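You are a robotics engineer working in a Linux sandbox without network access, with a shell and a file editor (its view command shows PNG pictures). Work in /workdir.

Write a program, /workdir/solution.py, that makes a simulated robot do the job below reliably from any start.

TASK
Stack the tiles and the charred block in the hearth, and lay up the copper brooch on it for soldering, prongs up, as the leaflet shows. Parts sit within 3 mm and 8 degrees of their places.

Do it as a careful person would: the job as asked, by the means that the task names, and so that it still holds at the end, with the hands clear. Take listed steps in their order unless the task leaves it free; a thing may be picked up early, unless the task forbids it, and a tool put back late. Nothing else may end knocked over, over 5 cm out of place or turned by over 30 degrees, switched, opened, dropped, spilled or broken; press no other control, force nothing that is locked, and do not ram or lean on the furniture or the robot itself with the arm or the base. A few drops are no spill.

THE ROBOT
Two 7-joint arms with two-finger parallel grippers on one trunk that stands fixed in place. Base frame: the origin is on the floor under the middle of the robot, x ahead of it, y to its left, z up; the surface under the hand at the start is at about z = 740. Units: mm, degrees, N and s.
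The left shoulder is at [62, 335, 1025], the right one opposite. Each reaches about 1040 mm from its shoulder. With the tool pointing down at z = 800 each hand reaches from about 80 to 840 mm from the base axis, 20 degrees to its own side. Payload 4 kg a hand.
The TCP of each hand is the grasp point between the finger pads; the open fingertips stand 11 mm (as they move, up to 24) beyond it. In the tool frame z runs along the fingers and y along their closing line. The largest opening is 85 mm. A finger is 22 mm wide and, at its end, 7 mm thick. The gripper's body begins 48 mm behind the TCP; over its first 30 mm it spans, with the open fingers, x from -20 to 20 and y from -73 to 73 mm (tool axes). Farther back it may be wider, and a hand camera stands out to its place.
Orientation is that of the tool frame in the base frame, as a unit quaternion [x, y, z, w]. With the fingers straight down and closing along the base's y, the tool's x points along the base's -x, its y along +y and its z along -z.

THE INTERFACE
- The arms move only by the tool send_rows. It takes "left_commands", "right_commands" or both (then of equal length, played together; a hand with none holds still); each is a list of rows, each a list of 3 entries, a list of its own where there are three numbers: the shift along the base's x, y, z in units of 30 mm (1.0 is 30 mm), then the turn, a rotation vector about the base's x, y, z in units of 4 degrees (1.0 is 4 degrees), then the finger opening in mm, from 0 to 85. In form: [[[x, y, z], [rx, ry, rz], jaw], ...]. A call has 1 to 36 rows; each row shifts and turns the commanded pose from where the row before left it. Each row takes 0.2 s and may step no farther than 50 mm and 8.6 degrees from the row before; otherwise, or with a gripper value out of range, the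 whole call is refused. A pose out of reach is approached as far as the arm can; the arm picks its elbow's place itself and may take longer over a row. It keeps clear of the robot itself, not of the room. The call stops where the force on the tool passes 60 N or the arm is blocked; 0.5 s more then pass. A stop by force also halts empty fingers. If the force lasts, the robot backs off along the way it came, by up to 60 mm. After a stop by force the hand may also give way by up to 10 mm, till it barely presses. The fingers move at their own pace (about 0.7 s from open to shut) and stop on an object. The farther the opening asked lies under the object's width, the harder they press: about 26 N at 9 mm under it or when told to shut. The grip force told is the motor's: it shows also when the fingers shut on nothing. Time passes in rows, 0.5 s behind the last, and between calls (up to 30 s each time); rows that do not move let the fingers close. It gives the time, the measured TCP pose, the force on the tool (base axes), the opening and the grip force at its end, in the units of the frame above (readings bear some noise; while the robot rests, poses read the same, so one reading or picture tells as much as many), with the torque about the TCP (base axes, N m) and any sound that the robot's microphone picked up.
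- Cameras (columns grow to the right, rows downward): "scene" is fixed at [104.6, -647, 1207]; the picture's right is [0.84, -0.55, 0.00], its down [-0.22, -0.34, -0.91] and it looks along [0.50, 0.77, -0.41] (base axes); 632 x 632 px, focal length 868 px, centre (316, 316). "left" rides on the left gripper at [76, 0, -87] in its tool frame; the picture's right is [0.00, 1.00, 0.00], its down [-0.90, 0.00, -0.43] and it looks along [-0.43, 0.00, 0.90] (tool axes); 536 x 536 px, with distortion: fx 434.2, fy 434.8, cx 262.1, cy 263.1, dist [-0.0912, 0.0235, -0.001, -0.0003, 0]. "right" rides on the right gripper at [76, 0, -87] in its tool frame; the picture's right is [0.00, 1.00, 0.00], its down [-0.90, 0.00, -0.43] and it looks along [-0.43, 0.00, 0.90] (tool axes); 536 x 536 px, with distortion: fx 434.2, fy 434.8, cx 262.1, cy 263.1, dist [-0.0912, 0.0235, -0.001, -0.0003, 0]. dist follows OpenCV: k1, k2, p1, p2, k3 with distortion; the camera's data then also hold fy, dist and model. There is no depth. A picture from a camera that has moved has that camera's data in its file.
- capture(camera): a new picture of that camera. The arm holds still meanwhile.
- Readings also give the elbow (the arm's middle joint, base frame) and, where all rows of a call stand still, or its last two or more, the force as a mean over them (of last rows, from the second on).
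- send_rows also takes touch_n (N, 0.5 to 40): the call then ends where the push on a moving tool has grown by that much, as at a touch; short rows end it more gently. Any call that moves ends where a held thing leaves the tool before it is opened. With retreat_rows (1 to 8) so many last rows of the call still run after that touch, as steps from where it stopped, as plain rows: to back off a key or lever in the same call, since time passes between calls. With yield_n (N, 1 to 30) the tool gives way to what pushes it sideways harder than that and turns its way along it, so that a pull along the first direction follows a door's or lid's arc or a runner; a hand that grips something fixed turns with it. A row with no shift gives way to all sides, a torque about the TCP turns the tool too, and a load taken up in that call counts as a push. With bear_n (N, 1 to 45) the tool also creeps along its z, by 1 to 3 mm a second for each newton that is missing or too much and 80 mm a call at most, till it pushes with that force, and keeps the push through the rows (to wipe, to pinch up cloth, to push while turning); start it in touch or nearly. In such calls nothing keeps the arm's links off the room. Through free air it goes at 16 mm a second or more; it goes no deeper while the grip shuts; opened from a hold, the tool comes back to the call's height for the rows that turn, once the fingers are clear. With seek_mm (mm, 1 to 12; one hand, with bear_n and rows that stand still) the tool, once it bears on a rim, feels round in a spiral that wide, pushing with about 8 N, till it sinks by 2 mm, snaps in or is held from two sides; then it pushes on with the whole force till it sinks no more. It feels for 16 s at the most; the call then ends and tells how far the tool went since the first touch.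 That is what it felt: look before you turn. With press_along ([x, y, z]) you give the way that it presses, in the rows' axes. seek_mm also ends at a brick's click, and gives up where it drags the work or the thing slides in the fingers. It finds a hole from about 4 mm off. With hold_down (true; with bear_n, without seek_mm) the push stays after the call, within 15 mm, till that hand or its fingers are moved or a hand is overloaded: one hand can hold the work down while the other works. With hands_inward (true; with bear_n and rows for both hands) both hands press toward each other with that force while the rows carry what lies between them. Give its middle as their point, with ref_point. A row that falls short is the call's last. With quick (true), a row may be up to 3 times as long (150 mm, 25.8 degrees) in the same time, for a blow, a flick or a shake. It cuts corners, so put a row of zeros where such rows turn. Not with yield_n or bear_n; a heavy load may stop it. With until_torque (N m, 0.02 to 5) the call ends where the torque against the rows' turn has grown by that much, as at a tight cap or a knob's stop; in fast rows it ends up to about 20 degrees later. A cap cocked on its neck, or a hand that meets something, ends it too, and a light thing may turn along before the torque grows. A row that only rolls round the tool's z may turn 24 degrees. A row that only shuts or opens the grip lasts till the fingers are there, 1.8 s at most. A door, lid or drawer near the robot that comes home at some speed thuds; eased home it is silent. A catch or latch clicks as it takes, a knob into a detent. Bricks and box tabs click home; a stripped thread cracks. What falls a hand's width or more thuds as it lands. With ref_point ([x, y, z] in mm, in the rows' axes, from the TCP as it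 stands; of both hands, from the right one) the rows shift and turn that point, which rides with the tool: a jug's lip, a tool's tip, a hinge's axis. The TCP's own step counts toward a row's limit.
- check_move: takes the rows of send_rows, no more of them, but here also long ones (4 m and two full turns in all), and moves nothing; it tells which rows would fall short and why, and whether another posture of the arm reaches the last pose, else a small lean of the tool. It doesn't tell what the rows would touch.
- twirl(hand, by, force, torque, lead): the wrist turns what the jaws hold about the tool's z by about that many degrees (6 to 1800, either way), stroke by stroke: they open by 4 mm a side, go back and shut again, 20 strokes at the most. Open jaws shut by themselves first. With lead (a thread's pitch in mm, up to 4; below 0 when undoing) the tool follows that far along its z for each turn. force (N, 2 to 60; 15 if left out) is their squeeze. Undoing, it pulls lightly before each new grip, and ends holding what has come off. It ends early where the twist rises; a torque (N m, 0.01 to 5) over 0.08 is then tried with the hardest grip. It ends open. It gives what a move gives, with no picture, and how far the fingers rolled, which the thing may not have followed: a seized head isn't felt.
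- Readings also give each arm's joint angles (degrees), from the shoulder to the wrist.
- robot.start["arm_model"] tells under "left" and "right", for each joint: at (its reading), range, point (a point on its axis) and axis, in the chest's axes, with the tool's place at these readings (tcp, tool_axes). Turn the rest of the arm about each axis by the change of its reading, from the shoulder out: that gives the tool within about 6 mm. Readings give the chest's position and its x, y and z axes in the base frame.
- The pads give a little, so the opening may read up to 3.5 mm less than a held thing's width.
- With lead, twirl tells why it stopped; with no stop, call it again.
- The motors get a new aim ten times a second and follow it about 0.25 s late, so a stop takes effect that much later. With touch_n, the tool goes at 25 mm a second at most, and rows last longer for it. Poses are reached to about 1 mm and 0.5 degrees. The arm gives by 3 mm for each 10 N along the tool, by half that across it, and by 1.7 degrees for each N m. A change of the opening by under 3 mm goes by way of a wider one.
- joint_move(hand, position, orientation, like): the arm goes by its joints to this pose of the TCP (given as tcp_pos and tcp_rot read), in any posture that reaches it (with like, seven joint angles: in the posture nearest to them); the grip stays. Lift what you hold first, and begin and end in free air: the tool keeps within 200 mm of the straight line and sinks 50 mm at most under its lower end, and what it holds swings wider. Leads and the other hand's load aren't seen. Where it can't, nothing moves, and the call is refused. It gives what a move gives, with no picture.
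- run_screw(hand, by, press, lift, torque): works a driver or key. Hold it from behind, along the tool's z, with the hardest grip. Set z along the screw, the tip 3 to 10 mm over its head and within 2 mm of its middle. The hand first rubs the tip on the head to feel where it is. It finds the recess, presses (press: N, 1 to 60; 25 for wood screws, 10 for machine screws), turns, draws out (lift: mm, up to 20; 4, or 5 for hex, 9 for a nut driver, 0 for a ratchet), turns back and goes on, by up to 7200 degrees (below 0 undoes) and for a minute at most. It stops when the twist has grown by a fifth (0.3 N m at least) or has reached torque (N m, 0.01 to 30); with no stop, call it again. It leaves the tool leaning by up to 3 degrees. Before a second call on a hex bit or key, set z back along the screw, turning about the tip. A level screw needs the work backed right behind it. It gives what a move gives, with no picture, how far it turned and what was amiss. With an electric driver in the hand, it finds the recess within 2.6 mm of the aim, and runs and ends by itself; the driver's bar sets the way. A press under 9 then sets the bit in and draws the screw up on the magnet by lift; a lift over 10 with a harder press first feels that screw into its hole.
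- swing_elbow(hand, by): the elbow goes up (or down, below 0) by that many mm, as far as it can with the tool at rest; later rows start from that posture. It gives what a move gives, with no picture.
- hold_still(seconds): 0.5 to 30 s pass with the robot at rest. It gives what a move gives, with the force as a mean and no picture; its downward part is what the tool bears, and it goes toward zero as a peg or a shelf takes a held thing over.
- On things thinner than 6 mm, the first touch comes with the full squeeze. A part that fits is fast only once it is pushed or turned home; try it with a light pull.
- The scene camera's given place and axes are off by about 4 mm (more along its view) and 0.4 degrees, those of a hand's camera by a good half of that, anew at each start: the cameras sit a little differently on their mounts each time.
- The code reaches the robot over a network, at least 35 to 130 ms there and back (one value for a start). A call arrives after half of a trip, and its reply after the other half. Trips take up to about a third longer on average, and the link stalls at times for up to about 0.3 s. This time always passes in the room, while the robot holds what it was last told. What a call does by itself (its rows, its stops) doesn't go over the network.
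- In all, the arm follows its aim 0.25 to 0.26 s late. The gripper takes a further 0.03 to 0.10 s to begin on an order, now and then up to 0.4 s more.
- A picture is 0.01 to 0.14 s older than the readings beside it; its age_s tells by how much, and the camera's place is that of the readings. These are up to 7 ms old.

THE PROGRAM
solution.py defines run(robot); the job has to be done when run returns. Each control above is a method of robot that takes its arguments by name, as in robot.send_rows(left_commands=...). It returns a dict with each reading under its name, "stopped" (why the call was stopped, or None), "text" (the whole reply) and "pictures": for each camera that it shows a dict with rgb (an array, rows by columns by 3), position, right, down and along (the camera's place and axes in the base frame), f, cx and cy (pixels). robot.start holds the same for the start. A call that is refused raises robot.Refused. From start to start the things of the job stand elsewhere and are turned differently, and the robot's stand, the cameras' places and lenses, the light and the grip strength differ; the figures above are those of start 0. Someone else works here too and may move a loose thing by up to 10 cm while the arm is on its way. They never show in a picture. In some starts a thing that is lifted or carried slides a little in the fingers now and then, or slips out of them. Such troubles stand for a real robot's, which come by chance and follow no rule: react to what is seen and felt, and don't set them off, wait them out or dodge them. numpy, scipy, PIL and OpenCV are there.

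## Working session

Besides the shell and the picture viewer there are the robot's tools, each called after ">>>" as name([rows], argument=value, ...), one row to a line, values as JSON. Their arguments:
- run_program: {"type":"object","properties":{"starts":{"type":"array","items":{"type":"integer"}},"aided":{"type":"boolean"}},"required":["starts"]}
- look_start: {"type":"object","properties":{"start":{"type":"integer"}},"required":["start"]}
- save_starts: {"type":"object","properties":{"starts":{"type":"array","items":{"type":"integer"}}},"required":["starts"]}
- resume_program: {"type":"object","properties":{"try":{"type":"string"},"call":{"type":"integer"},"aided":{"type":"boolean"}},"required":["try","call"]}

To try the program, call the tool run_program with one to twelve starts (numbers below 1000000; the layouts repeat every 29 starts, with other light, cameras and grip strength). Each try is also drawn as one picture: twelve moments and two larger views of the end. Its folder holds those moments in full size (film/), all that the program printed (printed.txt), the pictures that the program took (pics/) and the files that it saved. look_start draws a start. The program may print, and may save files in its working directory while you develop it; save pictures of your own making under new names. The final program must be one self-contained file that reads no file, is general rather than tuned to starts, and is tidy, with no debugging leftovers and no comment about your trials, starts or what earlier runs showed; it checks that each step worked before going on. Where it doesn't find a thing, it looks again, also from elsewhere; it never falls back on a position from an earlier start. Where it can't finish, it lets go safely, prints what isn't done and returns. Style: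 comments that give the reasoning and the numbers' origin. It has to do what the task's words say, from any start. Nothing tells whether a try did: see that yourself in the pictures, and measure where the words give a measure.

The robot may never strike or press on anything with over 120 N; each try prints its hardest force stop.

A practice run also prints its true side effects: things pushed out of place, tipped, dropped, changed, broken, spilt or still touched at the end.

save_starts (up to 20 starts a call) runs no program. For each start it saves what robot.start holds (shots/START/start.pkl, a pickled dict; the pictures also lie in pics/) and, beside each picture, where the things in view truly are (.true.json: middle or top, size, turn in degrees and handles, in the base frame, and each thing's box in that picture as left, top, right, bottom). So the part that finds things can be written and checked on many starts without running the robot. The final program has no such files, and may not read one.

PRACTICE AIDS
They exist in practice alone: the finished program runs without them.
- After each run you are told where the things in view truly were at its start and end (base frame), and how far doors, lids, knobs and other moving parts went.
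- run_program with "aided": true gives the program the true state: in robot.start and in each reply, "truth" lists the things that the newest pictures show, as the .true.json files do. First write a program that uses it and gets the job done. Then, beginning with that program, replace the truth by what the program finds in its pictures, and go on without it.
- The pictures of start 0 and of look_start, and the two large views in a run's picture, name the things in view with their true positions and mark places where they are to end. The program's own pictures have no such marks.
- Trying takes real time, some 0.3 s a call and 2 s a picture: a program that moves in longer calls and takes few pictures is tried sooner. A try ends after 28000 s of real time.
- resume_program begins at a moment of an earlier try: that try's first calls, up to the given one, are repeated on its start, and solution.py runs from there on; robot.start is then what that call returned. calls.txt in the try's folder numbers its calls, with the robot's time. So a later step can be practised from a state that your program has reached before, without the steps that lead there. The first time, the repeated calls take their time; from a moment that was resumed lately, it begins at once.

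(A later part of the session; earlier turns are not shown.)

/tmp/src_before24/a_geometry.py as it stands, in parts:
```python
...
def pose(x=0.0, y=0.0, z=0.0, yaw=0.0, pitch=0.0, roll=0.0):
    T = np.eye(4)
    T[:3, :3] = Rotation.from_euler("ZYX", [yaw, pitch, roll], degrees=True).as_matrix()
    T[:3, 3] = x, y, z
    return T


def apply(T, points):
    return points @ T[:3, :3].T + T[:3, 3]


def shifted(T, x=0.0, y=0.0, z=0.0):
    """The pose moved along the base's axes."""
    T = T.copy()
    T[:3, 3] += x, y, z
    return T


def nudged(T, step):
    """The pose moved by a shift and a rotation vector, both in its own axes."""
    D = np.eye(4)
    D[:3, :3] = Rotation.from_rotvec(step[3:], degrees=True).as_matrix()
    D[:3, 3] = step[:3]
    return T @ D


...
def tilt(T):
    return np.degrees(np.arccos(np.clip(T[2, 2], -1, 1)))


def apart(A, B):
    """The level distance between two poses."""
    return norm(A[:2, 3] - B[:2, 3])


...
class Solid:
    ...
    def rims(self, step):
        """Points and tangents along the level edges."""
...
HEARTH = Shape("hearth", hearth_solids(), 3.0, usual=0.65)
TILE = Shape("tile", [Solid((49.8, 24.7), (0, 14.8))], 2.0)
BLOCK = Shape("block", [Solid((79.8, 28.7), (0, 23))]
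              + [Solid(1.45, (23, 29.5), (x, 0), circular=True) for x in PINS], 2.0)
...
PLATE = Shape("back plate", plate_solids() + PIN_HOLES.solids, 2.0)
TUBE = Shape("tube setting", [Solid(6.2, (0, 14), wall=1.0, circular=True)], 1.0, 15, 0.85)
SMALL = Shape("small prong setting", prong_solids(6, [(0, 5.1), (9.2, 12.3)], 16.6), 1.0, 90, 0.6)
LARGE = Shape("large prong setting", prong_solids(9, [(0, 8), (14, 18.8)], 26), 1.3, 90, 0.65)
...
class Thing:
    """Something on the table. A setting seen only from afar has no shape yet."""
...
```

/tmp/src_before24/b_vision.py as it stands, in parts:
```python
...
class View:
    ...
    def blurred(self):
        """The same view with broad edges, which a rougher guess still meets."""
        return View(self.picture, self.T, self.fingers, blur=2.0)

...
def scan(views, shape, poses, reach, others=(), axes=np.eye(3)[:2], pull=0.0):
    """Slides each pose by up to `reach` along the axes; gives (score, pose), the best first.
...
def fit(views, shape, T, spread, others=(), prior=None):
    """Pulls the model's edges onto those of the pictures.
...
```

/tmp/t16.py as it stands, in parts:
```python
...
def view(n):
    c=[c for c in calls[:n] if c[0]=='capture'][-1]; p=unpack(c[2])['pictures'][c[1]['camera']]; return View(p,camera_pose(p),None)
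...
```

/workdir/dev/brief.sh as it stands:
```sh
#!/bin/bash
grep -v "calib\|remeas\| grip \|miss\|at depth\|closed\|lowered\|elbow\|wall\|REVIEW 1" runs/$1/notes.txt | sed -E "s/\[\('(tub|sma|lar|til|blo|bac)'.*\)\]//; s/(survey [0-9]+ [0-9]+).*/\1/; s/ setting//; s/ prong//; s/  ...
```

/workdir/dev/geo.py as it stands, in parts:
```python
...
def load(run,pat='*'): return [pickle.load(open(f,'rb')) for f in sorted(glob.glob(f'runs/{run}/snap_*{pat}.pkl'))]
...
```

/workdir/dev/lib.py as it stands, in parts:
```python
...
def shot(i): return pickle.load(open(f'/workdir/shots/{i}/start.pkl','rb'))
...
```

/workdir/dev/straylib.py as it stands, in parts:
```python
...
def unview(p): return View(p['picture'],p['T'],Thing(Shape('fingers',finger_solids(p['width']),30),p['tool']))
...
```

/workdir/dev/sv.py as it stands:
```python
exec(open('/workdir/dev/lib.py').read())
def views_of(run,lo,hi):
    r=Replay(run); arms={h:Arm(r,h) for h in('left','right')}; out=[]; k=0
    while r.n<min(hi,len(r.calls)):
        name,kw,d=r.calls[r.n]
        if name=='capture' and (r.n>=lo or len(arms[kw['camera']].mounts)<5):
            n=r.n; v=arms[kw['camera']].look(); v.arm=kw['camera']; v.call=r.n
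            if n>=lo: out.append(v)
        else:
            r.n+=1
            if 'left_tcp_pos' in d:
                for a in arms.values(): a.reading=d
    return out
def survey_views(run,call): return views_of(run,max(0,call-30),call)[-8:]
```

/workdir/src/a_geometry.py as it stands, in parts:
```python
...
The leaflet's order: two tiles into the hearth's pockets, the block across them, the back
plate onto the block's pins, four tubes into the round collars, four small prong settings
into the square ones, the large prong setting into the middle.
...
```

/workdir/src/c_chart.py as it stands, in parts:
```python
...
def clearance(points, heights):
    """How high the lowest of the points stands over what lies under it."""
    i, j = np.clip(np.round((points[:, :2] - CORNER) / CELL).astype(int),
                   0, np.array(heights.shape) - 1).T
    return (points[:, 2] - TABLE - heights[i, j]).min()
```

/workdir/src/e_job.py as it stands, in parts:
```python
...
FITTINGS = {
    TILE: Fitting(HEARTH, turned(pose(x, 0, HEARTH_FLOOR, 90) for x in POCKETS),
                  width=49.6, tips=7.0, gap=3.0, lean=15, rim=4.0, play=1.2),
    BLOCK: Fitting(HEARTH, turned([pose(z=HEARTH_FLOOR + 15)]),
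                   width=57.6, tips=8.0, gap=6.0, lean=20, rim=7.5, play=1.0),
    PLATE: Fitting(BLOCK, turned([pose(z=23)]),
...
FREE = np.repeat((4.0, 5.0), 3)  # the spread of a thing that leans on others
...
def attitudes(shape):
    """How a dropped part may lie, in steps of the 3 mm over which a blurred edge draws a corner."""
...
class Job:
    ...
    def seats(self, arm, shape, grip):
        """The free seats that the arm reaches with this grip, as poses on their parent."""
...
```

View /workdir/view/a.png

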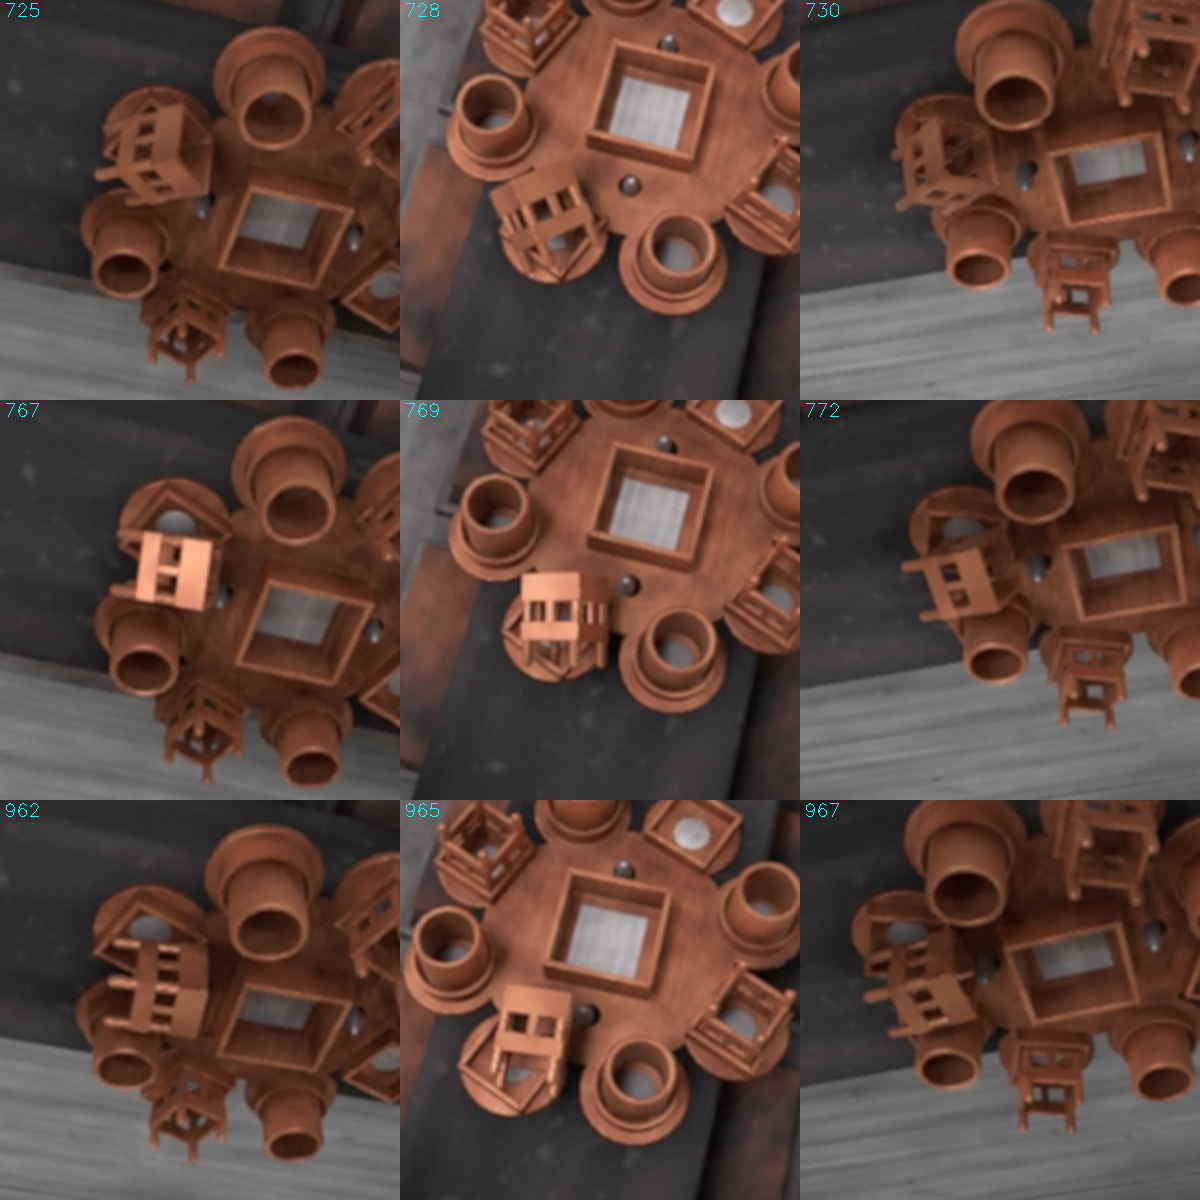

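```bash
cd /workdir && grep -h -A2 RESCUE runs/024*/notes.txt runs/023*/notes.txt | grep "RESCUE\|closed" | sed 's/ prong setting//; s/ setting//; s/00000000[0-9]*//g; s/99999999[0-9]*//g' | cut -c1-120; python - <<'EOF'
import pickle,numpy as np
start,calls=pickle.load(open('/workdir/runs/024_start42/log.pkl','rb'))
for n in list(range(730,733))+list(range(772,775)):
    name,kw,d=calls[n]; h='left' if 'left_commands' in kw else 'right'
    print(n,name,len(kw.get(h+'_commands',[])),{k:v for k,v in kw.items() if 'comm' not in k},d[h+'_tcp_pos'],d[h+'_contact_force'],d[h+'_width'],d['stopped'])
EOF
```

```text
172 RESCUE tube True [750.35  82.68 746.06] yaw lean 0.0 20. [ 8.  0. -3.]
176 closed 17.4 [ 1.58 -0.34  0.28  0.14 -0.1  -0.18]
385 RESCUE tube True [568.75 134.33 746.04] yaw lean 180.0 0.0 [ 0.  0. -3.]
389 closed 14.0 [-0.17 -1.15  0.39 -0.15 -0.16  0.04]
442 RESCUE tube True [532.16 142.   746.05] yaw lean 0.0 0.0 [-4.  0. -3.]
446 closed 14.2 [-0.83 -0.43 -0.6  -0.14  0.15  0.12]
601 RESCUE tube True [630.87 131.48 793.9 ] yaw lean -135.0 20. [-4. -0.  1.]
606 closed 12.7 [ 0.75  1.04 -0.3  -0.33 -0.07  0.01]
739 RESCUE small True [656.49   2.51 745.96] yaw lean 119. 0.0 [-8.  0. -3.]
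743 closed 12.1 [-0.26  0.33  0.48 -0.07  0.01 -0.02]
903 RESCUE small True [675.74 136.54 796.04] yaw lean -14. 20. [-0.  0.  3.]
906 closed 12.0 [-0.77  0.17 -1.62  0.07 -0.17  0.11]
976 RESCUE large True [650.49 131.38 802.28] yaw lean 135.0 0.0 [-0.  0.  3.]
985 closed 25.2 [-1.18 -0.02  0.09 -0.09 -0.16 -0.03]
482 RESCUE tube True [609.5   92.21 792.79] yaw lean 119. 0.0 [ 8.  0. -1.]
485 closed 12.9 [-0.1  -0.36  0.53 -0.05  0.09 -0.1 ]
581 RESCUE small True [677.31 117.61 752.19] yaw lean 165.0 0.0 [-8. -0. -3.]
585 closed 12.3 [-1.35  0.15 -0.77  0.32 -0.14  0.01]
692 RESCUE small True [607.93  42.   794.03] yaw lean -165. 49. [-8.  0.  1.]
866 RESCUE small False [639.    57.   795.06] yaw lean -149. 20. [8. 0. 1.]
869 closed 16.3 [ 0.77  0.03  0.18  0.38 -0.21 -0.18]
634 RESCUE small True [758.46 172.19 745.85] yaw lean 59. 0.0 [ 4.  0. -3.]
638 closed 12.4 [-0.9   0.06  0.33  0.02 -0.04 -0.1 ]
730 RESCUE small False [649.6 146.8 794.4] yaw lean -14. 20. [4. 0. 3.]
733 closed 2.0 [-0.8  -0.11 -3.75 -0.01  0.14 -0.23]
772 RESCUE small True [651.09 141.41 795.15] yaw lean 0.0 20. [4. 0. 3.]
775 closed 1.2 [-0.62  1.73 -3.75 -0.14 -0.12 -0.  ]
304 RESCUE tube True [565.51  93.22 750.89] yaw lean 29. 20. [-8.  0.  3.]
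308 closed 14.6 [-0.91 -0.95 -0.37  0.21 -0.12  0.23]
375 RESCUE tube True [560.16  96.75 751.03] yaw lean -149. 0.0 [8. 0. 1.]
379 closed 14.2 [-1.55  0.4  -0.31  0.18 -0.05  0.01]
835 RESCUE small True [626.78 158.11 793.35] yaw lean 89. 19. [8. 0. 3.]
840 closed 2.0 [ 0.08 -1.88 -2.9   0.31  0.31  0.11]
928 RESCUE small True [764.17 193.16 746.48] yaw lean 15. 0.0 [-8. -0.  3.]
932 closed 0.7 [ 1.33 -3.43 -2.86 -0.    0.15  0.01]
958 RESCUE small True [765.71 191.38 746.48] yaw lean 15. 0.0 [-8. -0. -1.]
962 closed 12.0 [ 0.64  1.09 -0.47 -0.28  0.09  0.27]
746 RESCUE small False [582.    82.   803.13] yaw lean 150.0 0.0 [0. 0. 1.]
749 closed 3.3 [ 0.75  0.64 -0.05  0.1   0.01 -0.33]
938 RESCUE small False [582.    82.   803.13] yaw lean 150.0 0.0 [0. 0. 1.]
941 closed 2.9 [-1.39 -0.17 -0.42 -0.14 -0.02  0.01]
209 RESCUE tube True [724.55 124.38 750.52] yaw lean 180.0 0.0 [-8.  0. -3.]
219 closed 13.0 [ 0.3  -0.43  0.5  -0.07  0.31  0.28]
328 RESCUE tube True [726.64  97.99 752.18] yaw lean 150.0 0.0 [ 0.  0. -3.]
332 closed 0.1 [ 2.63 -0.28 -7.13 -0.07  0.17 -0.47]
287 RESCUE tube True [523.41  64.58 746.99] yaw lean -105. 0.0 [ 0.  0. -3.]
292 closed 14.0 [ 0.65  1.88 -1.48  0.42  0.09  0.1 ]
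408 RESCUE tube True [568.01 126.33 766.4 ] yaw lean 15. 0.0 [-8.  0. -3.]
412 closed 12.5 [ 1.92  2.04 -0.98  0.06  0.11 -0.24]
730 send_rows 2 {} [643.8, 147.9, 846.5] [-0.3, -0.3, 0.0] 25.9 None
731 send_rows 17 {'touch_n': 2} [643.9, 147.6, 822.2] [-0.6, 0.1, -0.7] 25.9 None
732 send_rows 2 {} [643.8, 148.5, 825.0] [-0.6, -0.6, 4.2] 2.0 None
772 send_rows 4 {} [645.1, 142.7, 849.6] [0.1, 0.1, 0.1] 26.3 None
773 send_rows 19 {'touch_n': 2} [645.7, 140.7, 820.0] [0.4, 0.6, 0.0] 26.3 None
774 send_rows 2 {} [644.9, 143.3, 825.4] [-2.0, 1.0, 6.2] 1.2 None
```

```bash
cd /workdir && dev/brief.sh 024_start47 120 | awk '$1>200 && $1<1180' | grep -v "identify \(small\|large\|tube\) \[[^]]*\] s=[0-9.]* [12] *$" | head -100
```

```text
215 PICK tube right [547.76 -10.32] 0 lean 5 0
221 TESTDROP tube 23
223 TROUBLE test drop
227 stray tube [571. 99. 744.76 45. ] s=0.65 [5.66 5.66]
246 survey 10 9
256 identify tube [571.93 89.44 750.42 133.58] s=0.70 3 TILT 90 PROPPED
256 DRAG [567.1 94.5 750.45] left [560.86 98.19 756.35] 0.0 0.0 [-17.32 -10. 0. ]
260 SHORT [544.23 91.3 803.56] [560.86 98.19 792.68] [ -6.09 -11.77 16.34 -11.27 19.19 87.33] [-4.3, 69.6, -76.5, 101.1,
262 SHORT [544.23 91.39 803.67] [560.86 98.19 792.68] [ -5.96 -11.68 16.48 -11.27 19.45 87.23] [-4.2, 69.6, -76.4, 101.1
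263 UNWIND [544.33 91.3 806.77] [-4.1, 68.6, -75.7, 101.0, -89.3, -79.1, 175.5]
264 unwound [ 420.86 199.17 1039.55] [30.4, 10.9, 13.0, 95.6, -2.4, 73.7, 103.0]
268 dragged [542.89 86.76 779.35] [-0.5, -0.9, 1.8]
269 TROUBLE no hold fitted the tube
274 stray tube [570. 97. 744.76 90. ] s=0.76 [6. 4.]
293 survey 11 9
304 identify tube [569.94 87.82 751.23 -51.64] s=0.76 3 TILT 93 PROPPED
304 RESCUE tube True [565.51 93.22 750.89] yaw lean 29.999999999999996 20.000000000000032 [-8. 0. 3.]
308 SET DOWN [512.43 106.6 747.34]
309 STOP [553.19 83.79 807.74] [494.58 103.16 808.35] 2.8 [0.5, -0.2, 1.4]
309 TROUBLE the left hand was stopped in row 3 (left hand): the held thing left the tool
314 stray tube [569. 103. 744.76 90. ] s=0.73 [6. 6.]
333 survey 9 9
335 identify tube [570.87 94.41 746.7 126.35] s=0.91 1 TILT 90 
335 DRAG [566.86 100.15 746.7 ] left [560.5 92.77 752.19] 0.0 0.0 [-17.32 -10. 0. ]
339 dragged [543.99 82.86 779.12] [0.6, -0.2, 0.1]
340 TROUBLE no hold fitted the tube
345 stray tube [565. 101. 744.76 0. ] s=0.76 [6. 6.]
364 survey 11 9
375 identify tube [564.51 91.26 751. 127.9 ] s=0.77 3 TILT 90 PROPPED
375 RESCUE tube True [560.16 96.75 751.03] yaw lean -149.99999999999997 0.0 [8. 0. 1.]
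379 SET DOWN [512.34 106.52 746.67]
386 identify tube [504.74 117.4 746.69 -56.79] s=0.81 1 TILT 90 
388 identify tube [504.63 117.46 746.69 123.53] s=0.85 1 TILT 90 
388 PICK tube left [504.63 117.46] 180 lean 50 0
396 SET DOWN [508.76 141.64 756.41]
405 PICK tube left [507.31 137.22] 225 lean 0 0
411 SEAT tube left
430 PICK tube left [665.89 -21.99] 60 lean 0 0
436 TESTDROP tube 32
437 TROUBLE test drop
443 stray tube [639. 252. 783.4 45. ] s=0.14 [4.24 4.24]
462 survey 8 8
471 identify tube [ 692.44 -52.44 746.68 -129.15] s=0.95 1 TILT 90 
471 PICK tube right [692.44 -52.44] 180 lean 45 0
478 SET DOWN [647.37 29.7 755.61]
482 SHORT [668.26 -14.34 806.46] [653.87 12.49 805.9 ] [-22.64 -15.67 13. -12.78 -8.46 51.04] [40.3, 67.0, 57.7, 71.5, 9
484 UNWIND [668.16 -14.44 808.56] [40.4, 66.8, 57.9, 71.5, 92.6, -78.0, -175.2]
484 unwound [668.16 -14.44 808.56] [40.4, 66.8, 57.9, 71.5, 92.6, -78.0, -175.2]
486 SHORT [668.26 -14.54 808.56] [653.87 12.49 805.9 ] [-22.46 -14.77 14.9 -12.78 -8.46 51.04] [40.4, 66.9, 57.9, 71.5, 
488 UNWIND [667.46 -13.34 814.86] [40.6, 66.3, 58.1, 71.4, 93.0, -78.2, -175.7]
488 unwound [667.46 -13.34 814.86] [40.6, 66.3, 58.1, 71.4, 93.0, -78.2, -175.7]
490 SHORT [667.46 -13.24 814.96] [653.87 12.49 805.9 ] [-20.51 -10.81 19.78 -12.78 -8.46 51.04] [40.6, 66.3, 58.1, 71.4,
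490 TROUBLE the right arm fell short of its goal
490 SET DOWN [ 648. 28. 1000.88]
492 UNWIND [667.66 -13.24 819.06] [40.5, 65.8, 57.9, 71.4, 93.6, -78.1, -176.0]
492 unwound [667.66 -13.24 819.06] [40.5, 65.8, 57.9, 71.4, 93.6, -78.1, -176.0]
502 identify 1 [] 
510 stray tube [590. 191. 789.17 90. ] s=0.18 [22. 4.]
524 UNWIND [ 420.53 -200.07 1037. ] [54.9, 13.0, 44.2, 96.4, 170.9, -74.2, -69.1]
525 unwound [ 419.22 -198.56 1039.21] [30.4, 11.1, 13.2, 95.3, -2.7, 74.1, 103.2]
533 survey 9 8
543 PICK tube right [803.42 -76.41] 345 lean 15 0
549 SEAT tube right
569 PICK tube right [384.13 -85.9 ] 300 lean 5 0
575 TESTDROP at rest tube [-4.64 -5.76]
578 TROUBLE test drop
583 stray tube [618.6 127.2 783.4 63.43] s=0.70 [15.21 7.16]
602 survey 7 7
610 identify tube [ 615.78 116.57 789.39 -107.05] s=0.78 3 TILT 91 PROPPED
610 PICK tube left [615.78 116.57] 180 lean 50 0
616 SET DOWN [509.6 140.44 755.55]
627 PICK tube left [502.7 137.89] 240 lean 0 0
634 SEAT tube left
665 PICK tube left [ 439.48 -199.68] 120 lean 0 0
671 TESTDROP tube 22
674 TROUBLE test drop
679 stray tube [600. 101. 783.4 90. ] s=1.02 [6. 4.]
698 survey 6 6
706 identify tube [601.56 102.22 783.03 90. ] s=0.92 3 PROPPED
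706 PICK tube right [601.56 102.22] 105 lean 0 0
711 SET DOWN [508. 140. 740.48]
718 PICK tube right [508.55 139.76] 15 lean 5 0
724 SEAT tube right
750 PICK small right [736.99 87.93] 180 lean 15 0
758 TESTDROP at rest small [-8.63 4.59]
760 TROUBLE test drop
765 stray small [633. 165. 785.8 0. ] s=0.55 [6. 6.]
785 survey 5 5
793 identify small [632.01 165.77 794.46 -21.09] s=0.55 3 TILT 96 PROPPED
793 DRAG [633. 165. 791.8] left [637.41 160.74 800.1 ] 59.99999999999999 0.0 [20. 0. 0.]
798 dragged [656.97 158.68 819.27] [0.5, 0.3, 0.1]
799 TROUBLE no hold fitted the small
807 stray small [631. 166. 785.8 180. ] s=0.55 [4. 6.]
827 survey 6 5
835 identify small [630.78 165.37 793.83 -20.52] s=0.70 3 TILT 93 PROPPED
835 RESCUE small True [626.78 158.11 793.35] yaw lean 89.99999999999999 19.999999999999993 [8. 0. 3.]
840 TROUBLE the fingers shut to 2.0 mm on the small
848 stray small [631.5 170.5 785.8 135. ] s=0.44 [5.66 7.07]
869 survey 4 5
871 PICK small left [501.03 44.29] 0 lean 0 0
```

```bash
cd /workdir && cat > dev/calls.py <<'EOF'
import pickle,sys,numpy as np
from scipy.spatial.transform import Rotation as R
np.set_printoptions(suppress=True,precision=0,linewidth=200)
start,calls=pickle.load(open(f'/workdir/runs/{sys.argv[1]}/log.pkl','rb'))
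for n in range(int(sys.argv[2]),int(sys.argv[3])):
    name,kw,d=calls[n]
    if name=='capture': continue
    h='left' if 'left_commands' in kw or kw.get('hand')=='left' else 'right'
    z=R.from_quat(d[h+'_tcp_rot']).as_matrix()
    print(n,name[:5],h[0],len(kw.get(h+'_commands',[])),np.array(d[h+'_tcp_pos']),'z',(z[:,2]*100).round(),'j',np.array(d[h+'_joint angles']),'e',np.array(d[h+'_elbow']),(d['stopped'] or '')[:70])
EOF
python dev/calls.py 024_start47 471 493; python dev/calls.py 024_start47 256 262; python - <<'EOF'
import pickle
start,calls=pickle.load(open('/workdir/runs/024_start47/log.pkl','rb'))
print(calls[483][2]['text'][:400]); print([j['range'] for j in start['arm_model']['right']['joints']] if 'joints' in start['arm_model']['right'] else start['arm_model']['right'])
EOF
```

```text
471 send_ r 10 [690. -56. 804.] z [ 46.  53. -71.] j [-10.  59. -38.  95. -14.  -2.  61.] e [ 412. -400. 1246.] 
472 send_ r 4 [690. -56. 786.] z [ 46.  54. -71.] j [-10.  62. -38.  95. -13.  -4.  62.] e [ 422. -400. 1226.] 
474 send_ r 10 [688. -59. 767.] z [ 45.  54. -71.] j [-12.  64. -39.  95. -10.  -4.  63.] e [ 428. -413. 1210.] 
475 send_ r 2 [687. -59. 767.] z [ 45.  54. -71.] j [-12.  64. -39.  95. -10.  -4.  63.] e [ 428. -413. 1210.] 
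476 swing r 0 [688. -59. 767.] z [ 45.  54. -71.] j [  5.  57. -11.  95.  71. -20. -34.] e [ 409. -307. 1258.] 
478 send_ r 8 [679. -37. 804.] z [ 27.  53. -80.] j [  21.   53.   14.   85.  108.  -39. -124.] e [ 372. -216. 1278.] 
479 send_ r 8 [667. -15. 807.] z [  8.  51. -86.] j [  39.   65.   54.   71.   96.  -75. -175.] e [ 368.  -97. 1193.] 
480 send_ r 6 [667. -15. 807.] z [  8.  51. -86.] j [  40.   67.   58.   71.   93.  -78. -175.] e [ 361.  -85. 1184.] 
481 swing r 0 [667. -15. 807.] z [  8.  51. -86.] j [  40.   67.   58.   72.   93.  -78. -175.] e [ 362.  -84. 1185.] 
482 send_ r 10 [667. -15. 809.] z [  8.  51. -86.] j [  41.   68.   59.   72.   92.  -79. -175.] e [ 361.  -82. 1182.] 
483 swing r 0 [667. -15. 809.] z [  8.  51. -86.] j [  40.   67.   58.   72.   93.  -78. -175.] e [ 360.  -82. 1187.] 
484 send_ r 9 [667. -15. 809.] z [  8.  51. -86.] j [  40.   67.   58.   72.   93.  -78. -175.] e [ 360.  -82. 1187.] 
485 swing r 0 [667. -15. 809.] z [  8.  51. -86.] j [  40.   67.   58.   72.   93.  -78. -175.] e [ 360.  -82. 1187.] 
486 send_ r 10 [666. -14. 816.] z [  8.  51. -86.] j [  41.   66.   58.   71.   93.  -78. -176.] e [ 363.  -84. 1188.] 
487 swing r 0 [666. -14. 815.] z [  8.  51. -86.] j [  41.   66.   58.   71.   93.  -78. -176.] e [ 363.  -84. 1188.] 
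488 send_ r 9 [666. -14. 816.] z [  8.  51. -86.] j [  41.   66.   58.   71.   93.  -78. -176.] e [ 363.  -84. 1188.] 
489 swing r 0 [666. -14. 816.] z [  8.  51. -86.] j [  41.   66.   58.   71.   93.  -78. -176.] e [ 363.  -84. 1188.] 
490 send_ r 10 [666. -14. 819.] z [  8.  51. -86.] j [  41.   66.   60.   71.   92.  -79. -176.] e [ 355.  -80. 1187.] 
491 swing r 0 [666. -14. 820.] z [  8.  51. -86.] j [  40.   66.   58.   71.   94.  -78. -176.] e [ 359.  -84. 1192.] 
492 send_ r 8 [663. -11. 869.] z [ -6.  81. -58.] j [  26.   67.   45.   65.   86.  -93. -143.] e [ 414. -166. 1188.] 
256 send_ l 8 [534.  90. 809.] z [ 55.  14. -83.] j [  44.   41.    2.  112. -104.  -28.   98.] e [ 260.  141. 1346.] 
257 send_ l 8 [543.  91. 806.] z [ 37.   9. -92.] j [  21.   43.  -22.  103. -119.  -37.  176.] e [ 325.  230. 1333.] 
258 send_ l 8 [543.  92. 804.] z [ 34.   9. -94.] j [ -0.  60. -63. 101. -96. -67. 176.] e [ 419.  343. 1242.] 
259 send_ l 7 [543.  92. 804.] z [ 33.   8. -94.] j [ -4.  70. -76. 101. -88. -80. 175.] e [ 451.  369. 1175.] 
260 send_ l 8 [543.  92. 804.] z [ 34.   9. -94.] j [ -4.  70. -76. 101. -88. -80. 175.] e [ 451.  369. 1175.] 
261 send_ l 7 [543.  92. 804.] z [ 34.   9. -94.] j [ -4.  70. -76. 101. -88. -80. 175.] e [ 451.  369. 1175.] 
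t: 889.0
left_tcp_pos: [378.5, 429.9, 1081.1]
left_tcp_rot: [-0.497, 0.868, -0.003, -0.001]
left_contact_force: [-1.1, 0.2, 0.2]
left_ft_torque: [0.06, 0.02, -0.01]
left_width: 85.2
left_grip_force: 0.1
left_joint angles: [-56.8, 5.9, -42.7, 95.5, 3.6, 80.2, 134.1]
left_elbow: [74.9, 369.8, 1444.9]
right_tcp_pos: [666.6, -14.8, 809.1]
right_tcp_rot: [0.945, -0.186, -0.012, -0.269]
right_contact_fo
{'at': [14.58, 24.33, -26.56, 81.15, 10.9, 77.04, 138.45], 'range': [[-175.0, 175.0], [-126.0, 126.0], [-175.0, 175.0], [2.0, 145.0], [-175.0, 175.0], [-117.0, 117.0], [-175.0, 175.0]], 'point': [[60.0, -330.0, -128.4], [61.4, -335.2, 0.0], [146.9, -319.5, 191.7], [226.8, -292.8, 384.6], [374.9, -153.3, 339.0], [452.0, -84.7, 315.3], [451.9, -84.5, 147.8]], 'axis': [[0.0, 0.0, 1.0], [-0.2518, 0.9678, 0.0], [-0.3988, -0.1038, -0.9112], [-0.6196, 0.763, 0.1843], [-0.7294, -0.6464, 0.2241], [-0.6632, 0.7484, 0.0], [-0.0001, -0.0001, 1.0]], 'slides': [False, False, False, False, False, False, False], 'tcp': [451.9, -84.5, 5.8], 'tool_axes': [[-1.0, 0.0001, -0.0001], [0.0001, 1.0, 0.0001], [0.0001, 0.0001, -1.0]]}
```

```bash
cd /workdir && cat > dev/tcases.py <<'EOF'
# harvests the three-view inspections of dropped settings: dev/tc/RUN_CALL.pkl
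exec(open('/workdir/dev/sv.py').read())
import re
os.makedirs('dev/tc',exist_ok=True)
arr=lambda s:np.array(s.split(),float)
for d in sorted(sum((glob.glob(f'runs/{p}*') for p in sys.argv[1:]),[])):
    run=os.path.basename(d); lines=open(d+'/notes.txt').read().split('\n'); cal=None; sets={}; buf=[]; last={}
    for l in lines:
        if m:=re.match(r' *\d+ calibrated \[(.*?)\]',l): cal=arr(m[1])
        elif m:=re.match(r' *(\d+) stray (\w+) *\[(.*?)\]',l): stray=(m[2],arr(m[3]))
        elif m:=re.match(r' *(\d+) remeasure (\w+) *\[(.*?)\] s=(\S+)',l):
            p=arr(m[3])
            if m[2] in('back','block') and p[2]>755 and float(m[4])>.45: last[m[2]]=p
            buf.append((m[2],p))
        elif 'REVIEW' in l:
            sets={(n,*np.round(p[:2]/8)):(n,p) for n,p in buf[::-1] if n in('tube','small','large') and p[2]>780} or sets; buf=[]
        elif (m:=re.match(r' *(\d+) identify (tube|small|large) *\[(.*?)\] s=(\S+) 3 .*PROPPED',l)) and cal is not None and 'back' in last:
            call=int(m[1]); vs=views_of(run,call-14,call)[-3:]
            pk=[dict(picture=dict(v.picture,rgb=cv2.imencode('.png',v.picture['rgb'])[1]),T=nudged(v.T,cal[:6] if v.arm=='left' else cal[6:12]),tool=v.fingers.T,width=85) for v in vs]
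            pickle.dump(dict(views=pk,hearth=cal[12:],last=dict(last),sets=list(sets.values()),stray=stray,got=(arr(m[3]),float(m[4]))),open(f'dev/tc/{run}_{call}.pkl','wb'))
        if 'remeasure' not in l and 'elbow' not in l: buf=[]
print(len(glob.glob('dev/tc/*')))
EOF
timeout 550 python dev/tcases.py 023 024
cat > dev/tclib.py <<'EOF'
exec(open('/workdir/dev/straylib.py').read())
N={'tube':TUBE,'small':SMALL,'large':LARGE}
def case(f):
    c=pickle.load(open(f,'rb'))
    class R: start=shot(0); Refused=Exception
    job=Job(R); H=pose(*c['hearth']); job.table=H[2,3]; P=pose(*c['last']['back'])
    st=[Thing(HEARTH,H,True)]+[Thing(TILE,H@s,True) for s in FITTINGS[TILE].seats[::2]]+[Thing(BLOCK,pose(*c['last']['block']),True),Thing(PLATE,P,True)]
    for n,p in c['sets']:
        T=min((P@s for s in FITTINGS[N[n]].seats),key=lambda T:norm(T[:2,3]-p[:2]))
        if all(apart(T,t.T)>3 for t in st[5:]): st.append(Thing(N[n],T,True))
    job.stack=st; thing=Thing(N[c['stray'][0]],pose(*c['stray'][1]),propped=True); job.loose=[thing]
    views=[unview(dict(p,picture=dict(p['picture'],rgb=cv2.imdecode(p['picture']['rgb'],1)))) for p in c['views']]
    return job,thing,views,c
EOF
cat > /tmp/t27.py <<'EOF'
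exec(open('/workdir/dev/tclib.py').read())
out={}
for f in sorted(glob.glob('dev/tc/*'))[int(sys.argv[1])::2]:
    job,thing,views,c=case(f); shape=thing.shape; t=time.process_time()
    others, rough = job.others(thing), [view.blurred() for view in views]
    heights, guesses = job.heights(0, thing), []
    for attitude in attitudes(shape):
        T = thing.T @ attitude @ pose(z=-shape.height / 2)
        guesses.append(shifted(T, z=-clearance(apply(T, shape.rims[:, :3]), heights)))
    best = scan(rough, shape, guesses, 8, others, np.eye(3)); t1=time.process_time()-t
    fits=[fit(views, shape, fit(rough, shape, T, FREE, others)[1], FREE, others)[:2] for _, T in best[:80]]
    s=np.array([a for a,_ in fits]); k=s.argmax(); T=fits[k][1]; out[f]=T
    print(os.path.basename(f)[:-4],shape.name[:5],'was %.2f'%(c['got'][1]+.05),'top12 %.2f top30 %.2f top80 %.2f'%(s[:12].max(),s[:30].max(),s.max()),'first good',np.argmax(s>s.max()-.04),'off',apply(T,np.array([0,0,shape.height/2]))-thing.T[:3,3],'tilt %.0f'%tilt(T),'%.0f+%.0fs'%(t1,time.process_time()-t-t1),flush=True)
    pickle.dump(out,open(f'/tmp/t27_{sys.argv[1]}.pkl','wb'))
EOF
(OMP_NUM_THREADS=1 timeout 1500 python /tmp/t27.py 0 > /tmp/t27_0.txt &  OMP_NUM_THREADS=1 timeout 1500 python /tmp/t27.py 1 > /tmp/t27_1.txt; wait) ; cat /tmp/t27_[01].txt | sort
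```

```text
38
023_start36_273 tube  was 0.80 top12 0.75 top30 0.75 top80 0.75 first good 0 off [-6.51 -2.79  6.17] tilt 84 3+4s
023_start36_459 tube  was 0.89 top12 0.74 top30 0.74 top80 0.74 first good 0 off [ 0.1  -0.82  5.4 ] tilt 8 3+5s
023_start36_603 small was 0.69 top12 0.62 top30 0.62 top80 0.62 first good 1 off [-2.62 -2.42  2.23] tilt 175 38+11s
023_start36_746 small was 0.45 top12 0.49 top30 0.49 top80 0.49 first good 5 off [ 1.39  2.31 -0.85] tilt 4 42+13s
023_start36_938 small was 0.41 top12 0.51 top30 0.51 top80 0.51 first good 2 off [ 1.93  2.07 -1.34] tilt 5 46+14s
023_start42_209 tube  was 0.95 top12 0.85 top30 0.85 top80 0.85 first good 0 off [-2.61  1.5   5.11] tilt 10 2+6s
023_start42_291 tube  was 1.04 top12 1.02 top30 1.02 top80 1.13 first good 55 off [-9.36  8.35 -5.66] tilt 64 3+3s
023_start42_328 tube  was 0.86 top12 0.80 top30 0.80 top80 0.80 first good 0 off [-1.61 -7.9   6.14] tilt 90 3+5s
023_start42_460 tube  was 0.90 top12 0.85 top30 0.85 top80 0.85 first good 0 off [1.11 1.17 5.47] tilt 89 3+4s
023_start47_287 tube  was 0.85 top12 0.78 top30 0.78 top80 0.79 first good 0 off [-2.77 -3.83  6.44] tilt 89 3+4s
023_start47_408 tube  was 0.99 top12 0.96 top30 0.96 top80 0.96 first good 0 off [0.97 1.23 5.96] tilt 2 4+6s
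024_start31_352 tube  was 0.82 top12 0.76 top30 0.76 top80 0.76 first good 1 off [-1.28  0.43  6.33] tilt 4 3+6s
024_start31_601 tube  was 0.79 top12 0.80 top30 0.80 top80 0.80 first good 0 off [-2.13  1.49  6.08] tilt 22 3+6s
024_start31_903 small was 0.91 top12 0.91 top30 0.91 top80 0.92 first good 0 off [ 0.78  2.54 11.53] tilt 24 52+15s
024_start36_381 tube  was 1.09 top12 1.02 top30 1.02 top80 1.02 first good 8 off [0.52 1.58 6.66] tilt 2 4+5s
024_start36_581 small was 0.67 top12 0.58 top30 0.64 top80 0.64 first good 16 off [-0.93 -0.33  6.93] tilt 0 45+12s
024_start36_866 small was 0.55 top12 0.57 top30 0.57 top80 0.57 first good 9 off [0.53 0.48 2.99] tilt 14 45+13s
024_start42_401 tube  was 0.81 top12 0.80 top30 0.80 top80 0.80 first good 2 off [2.14 1.21 9.42] tilt 15 3+6s
024_start42_730 small was 0.49 top12 0.48 top30 0.48 top80 0.48 first good 2 off [-4.18 -7.31  9.  ] tilt 110 44+13s
024_start42_967 small was 0.55 top12 0.83 top30 0.84 top80 0.84 first good 0 off [-3.7  -9.53  9.99] tilt 89 53+14sTraceback (most recent call last):
  File "/tmp/t27.py", line 12, in <module>
    s=np.array([a for a,_ in fits]); k=s.argmax(); T=fits[k][1]; out[f]=T
                                       ~~~~~~~~^^
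ValueError: attempt to get argmax of an empty sequence
Traceback (most recent call last):
  File "/tmp/t27.py", line 12, in <module>
    s=np.array([a for a,_ in fits]); k=s.argmax(); T=fits[k][1]; out[f]=T
                                       ~~~~~~~~^^
ValueError: attempt to get argmax of an empty sequence
```

```bash
cd /workdir && sed -i 's/best = scan(rough, shape, guesses, 8, others, np.eye(3)); t1=time.process_time()-t/best = scan(rough, shape, guesses, 11, others, np.diag([1,1,.6])); t1=time.process_time()-t\n    if not best: print(f,"EMPTY",thing.T[:3,3],c["got"]); continue/; s/best\[:80\]/best[:40]/; s/top80/top40/' /tmp/t27.py && (OMP_NUM_THREADS=1 timeout 1500 python /tmp/t27.py 0 > /tmp/t27_0.txt &  OMP_NUM_THREADS=1 timeout 1500 python /tmp/t27.py 1 > /tmp/t27_1.txt; wait) ; cat /tmp/t27_[01].txt | sort | grep -v "tube  was \(0.[89]\|1\)" | cut -c1-150
```

```text
Still running in the background as job /tmp/bash_jobs.1000/c5d9b0b77deb (pid 8210).
```

```bash
cat /tmp/bash_jobs.1000/c5d9b0b77deb/stdout
```

```text
023_start36_603 small was 0.69 top12 0.61 top30 0.61 top40 0.61 first good 1 off [-2.6  -2.43  2.29] tilt 175 59+7s
023_start36_746 small was 0.45 top12 0.43 top30 0.43 top40 0.43 first good 3 off [12.41  2.66 16.83] tilt 167 64+7s
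023_start36_938 small was 0.41 top12 0.35 top30 0.35 top40 0.35 first good 0 off [ 1.73 -6.3   5.29] tilt 90 59+6s
024_start31_513 tube  was 0.75 top12 0.75 top30 0.75 top40 0.75 first good 0 off [-2.39 -0.56  6.05] tilt 27 6+3s
024_start31_601 tube  was 0.79 top12 0.80 top30 0.80 top40 0.80 first good 0 off [-2.12  1.49  6.08] tilt 22 6+4s
024_start31_739 small was 0.72 top12 0.69 top30 0.69 top40 0.69 first good 0 off [-1.59 -5.71  6.36] tilt 87 63+6s
024_start31_903 small was 0.91 top12 0.91 top30 0.91 top40 0.91 first good 0 off [ 0.74  2.51 11.65] tilt 23 71+8s
024_start31_976 large was 0.74 top12 0.74 top30 0.74 top40 0.74 first good 6 off [ 1.49  1.38 18.03] tilt 35 77+8s
024_start36_482 tube  was 0.73 top12 0.73 top30 0.73 top40 0.73 first good 0 off [-2.47  0.21  7.69] tilt 42 5+4s
024_start36_581 small was 0.67 top12 0.57 top30 0.64 top40 0.64 first good 20 off [-0.93 -0.33  6.92] tilt 0 66+7s
024_start36_692 small was 0.72 top12 0.73 top30 0.73 top40 0.73 first good 5 off [-1.06 -1.    9.17] tilt 84 61+7s
024_start36_866 small was 0.55 top12 0.56 top30 0.56 top40 0.56 first good 4 off [0.43 0.32 2.91] tilt 14 58+7s
024_start36_940 large was 0.79 top12 0.80 top30 0.80 top40 0.80 first good 0 off [-2.03 -0.87 17.96] tilt 28 76+8s
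024_start42_552 small was 0.77 top12 0.62 top30 0.64 top40 0.64 first good 7 off [-0.35  1.41  5.18] tilt 176 51+6s
024_start42_730 small was 0.49 top12 0.48 top30 0.48 top40 0.48 first good 5 off [-4.19 -7.32  9.01] tilt 110 61+7s
024_start42_772 small was 0.78 top12 0.78 top30 0.78 top40 0.78 first good 1 off [-0.92 -4.61  6.77] tilt 105 67+8s
024_start42_967 small was 0.55 top12 0.83 top30 0.83 top40 0.84 first good 0 off [-3.7  -9.53  9.98] tilt 89 67+7s
024_start47_256 tube  was 0.75 top12 0.63 top30 0.73 top40 0.73 first good 20 off [13.83 -3.61 14.73] tilt 75 6+3s
024_start47_793 small was 0.60 top12 0.48 top30 0.60 top40 0.60 first good 12 off [-5.36 -6.24  7.75] tilt 96 58+7s
024_start47_835 small was 0.75 top12 0.76 top30 0.76 top40 0.76 first good 0 off [-4.2  -7.91  7.59] tilt 93 60+7s
dev/tc/024_start31_305.pkl EMPTY [578.   136.   739.85] (array([ 650.77, -129.54,  753.87,  179.96]), 0.37)
dev/tc/024_start47_1283.pkl EMPTY [595.   145.   798.15] (array([ 904.35, -181.2 ,  740.26,  159.6 ]), 0.52)
dev/tc/024_start47_1350.pkl EMPTY [595.   144.   798.15] (array([ 718.79, -480.77,  801.36,    0.34]), 0.33)
```

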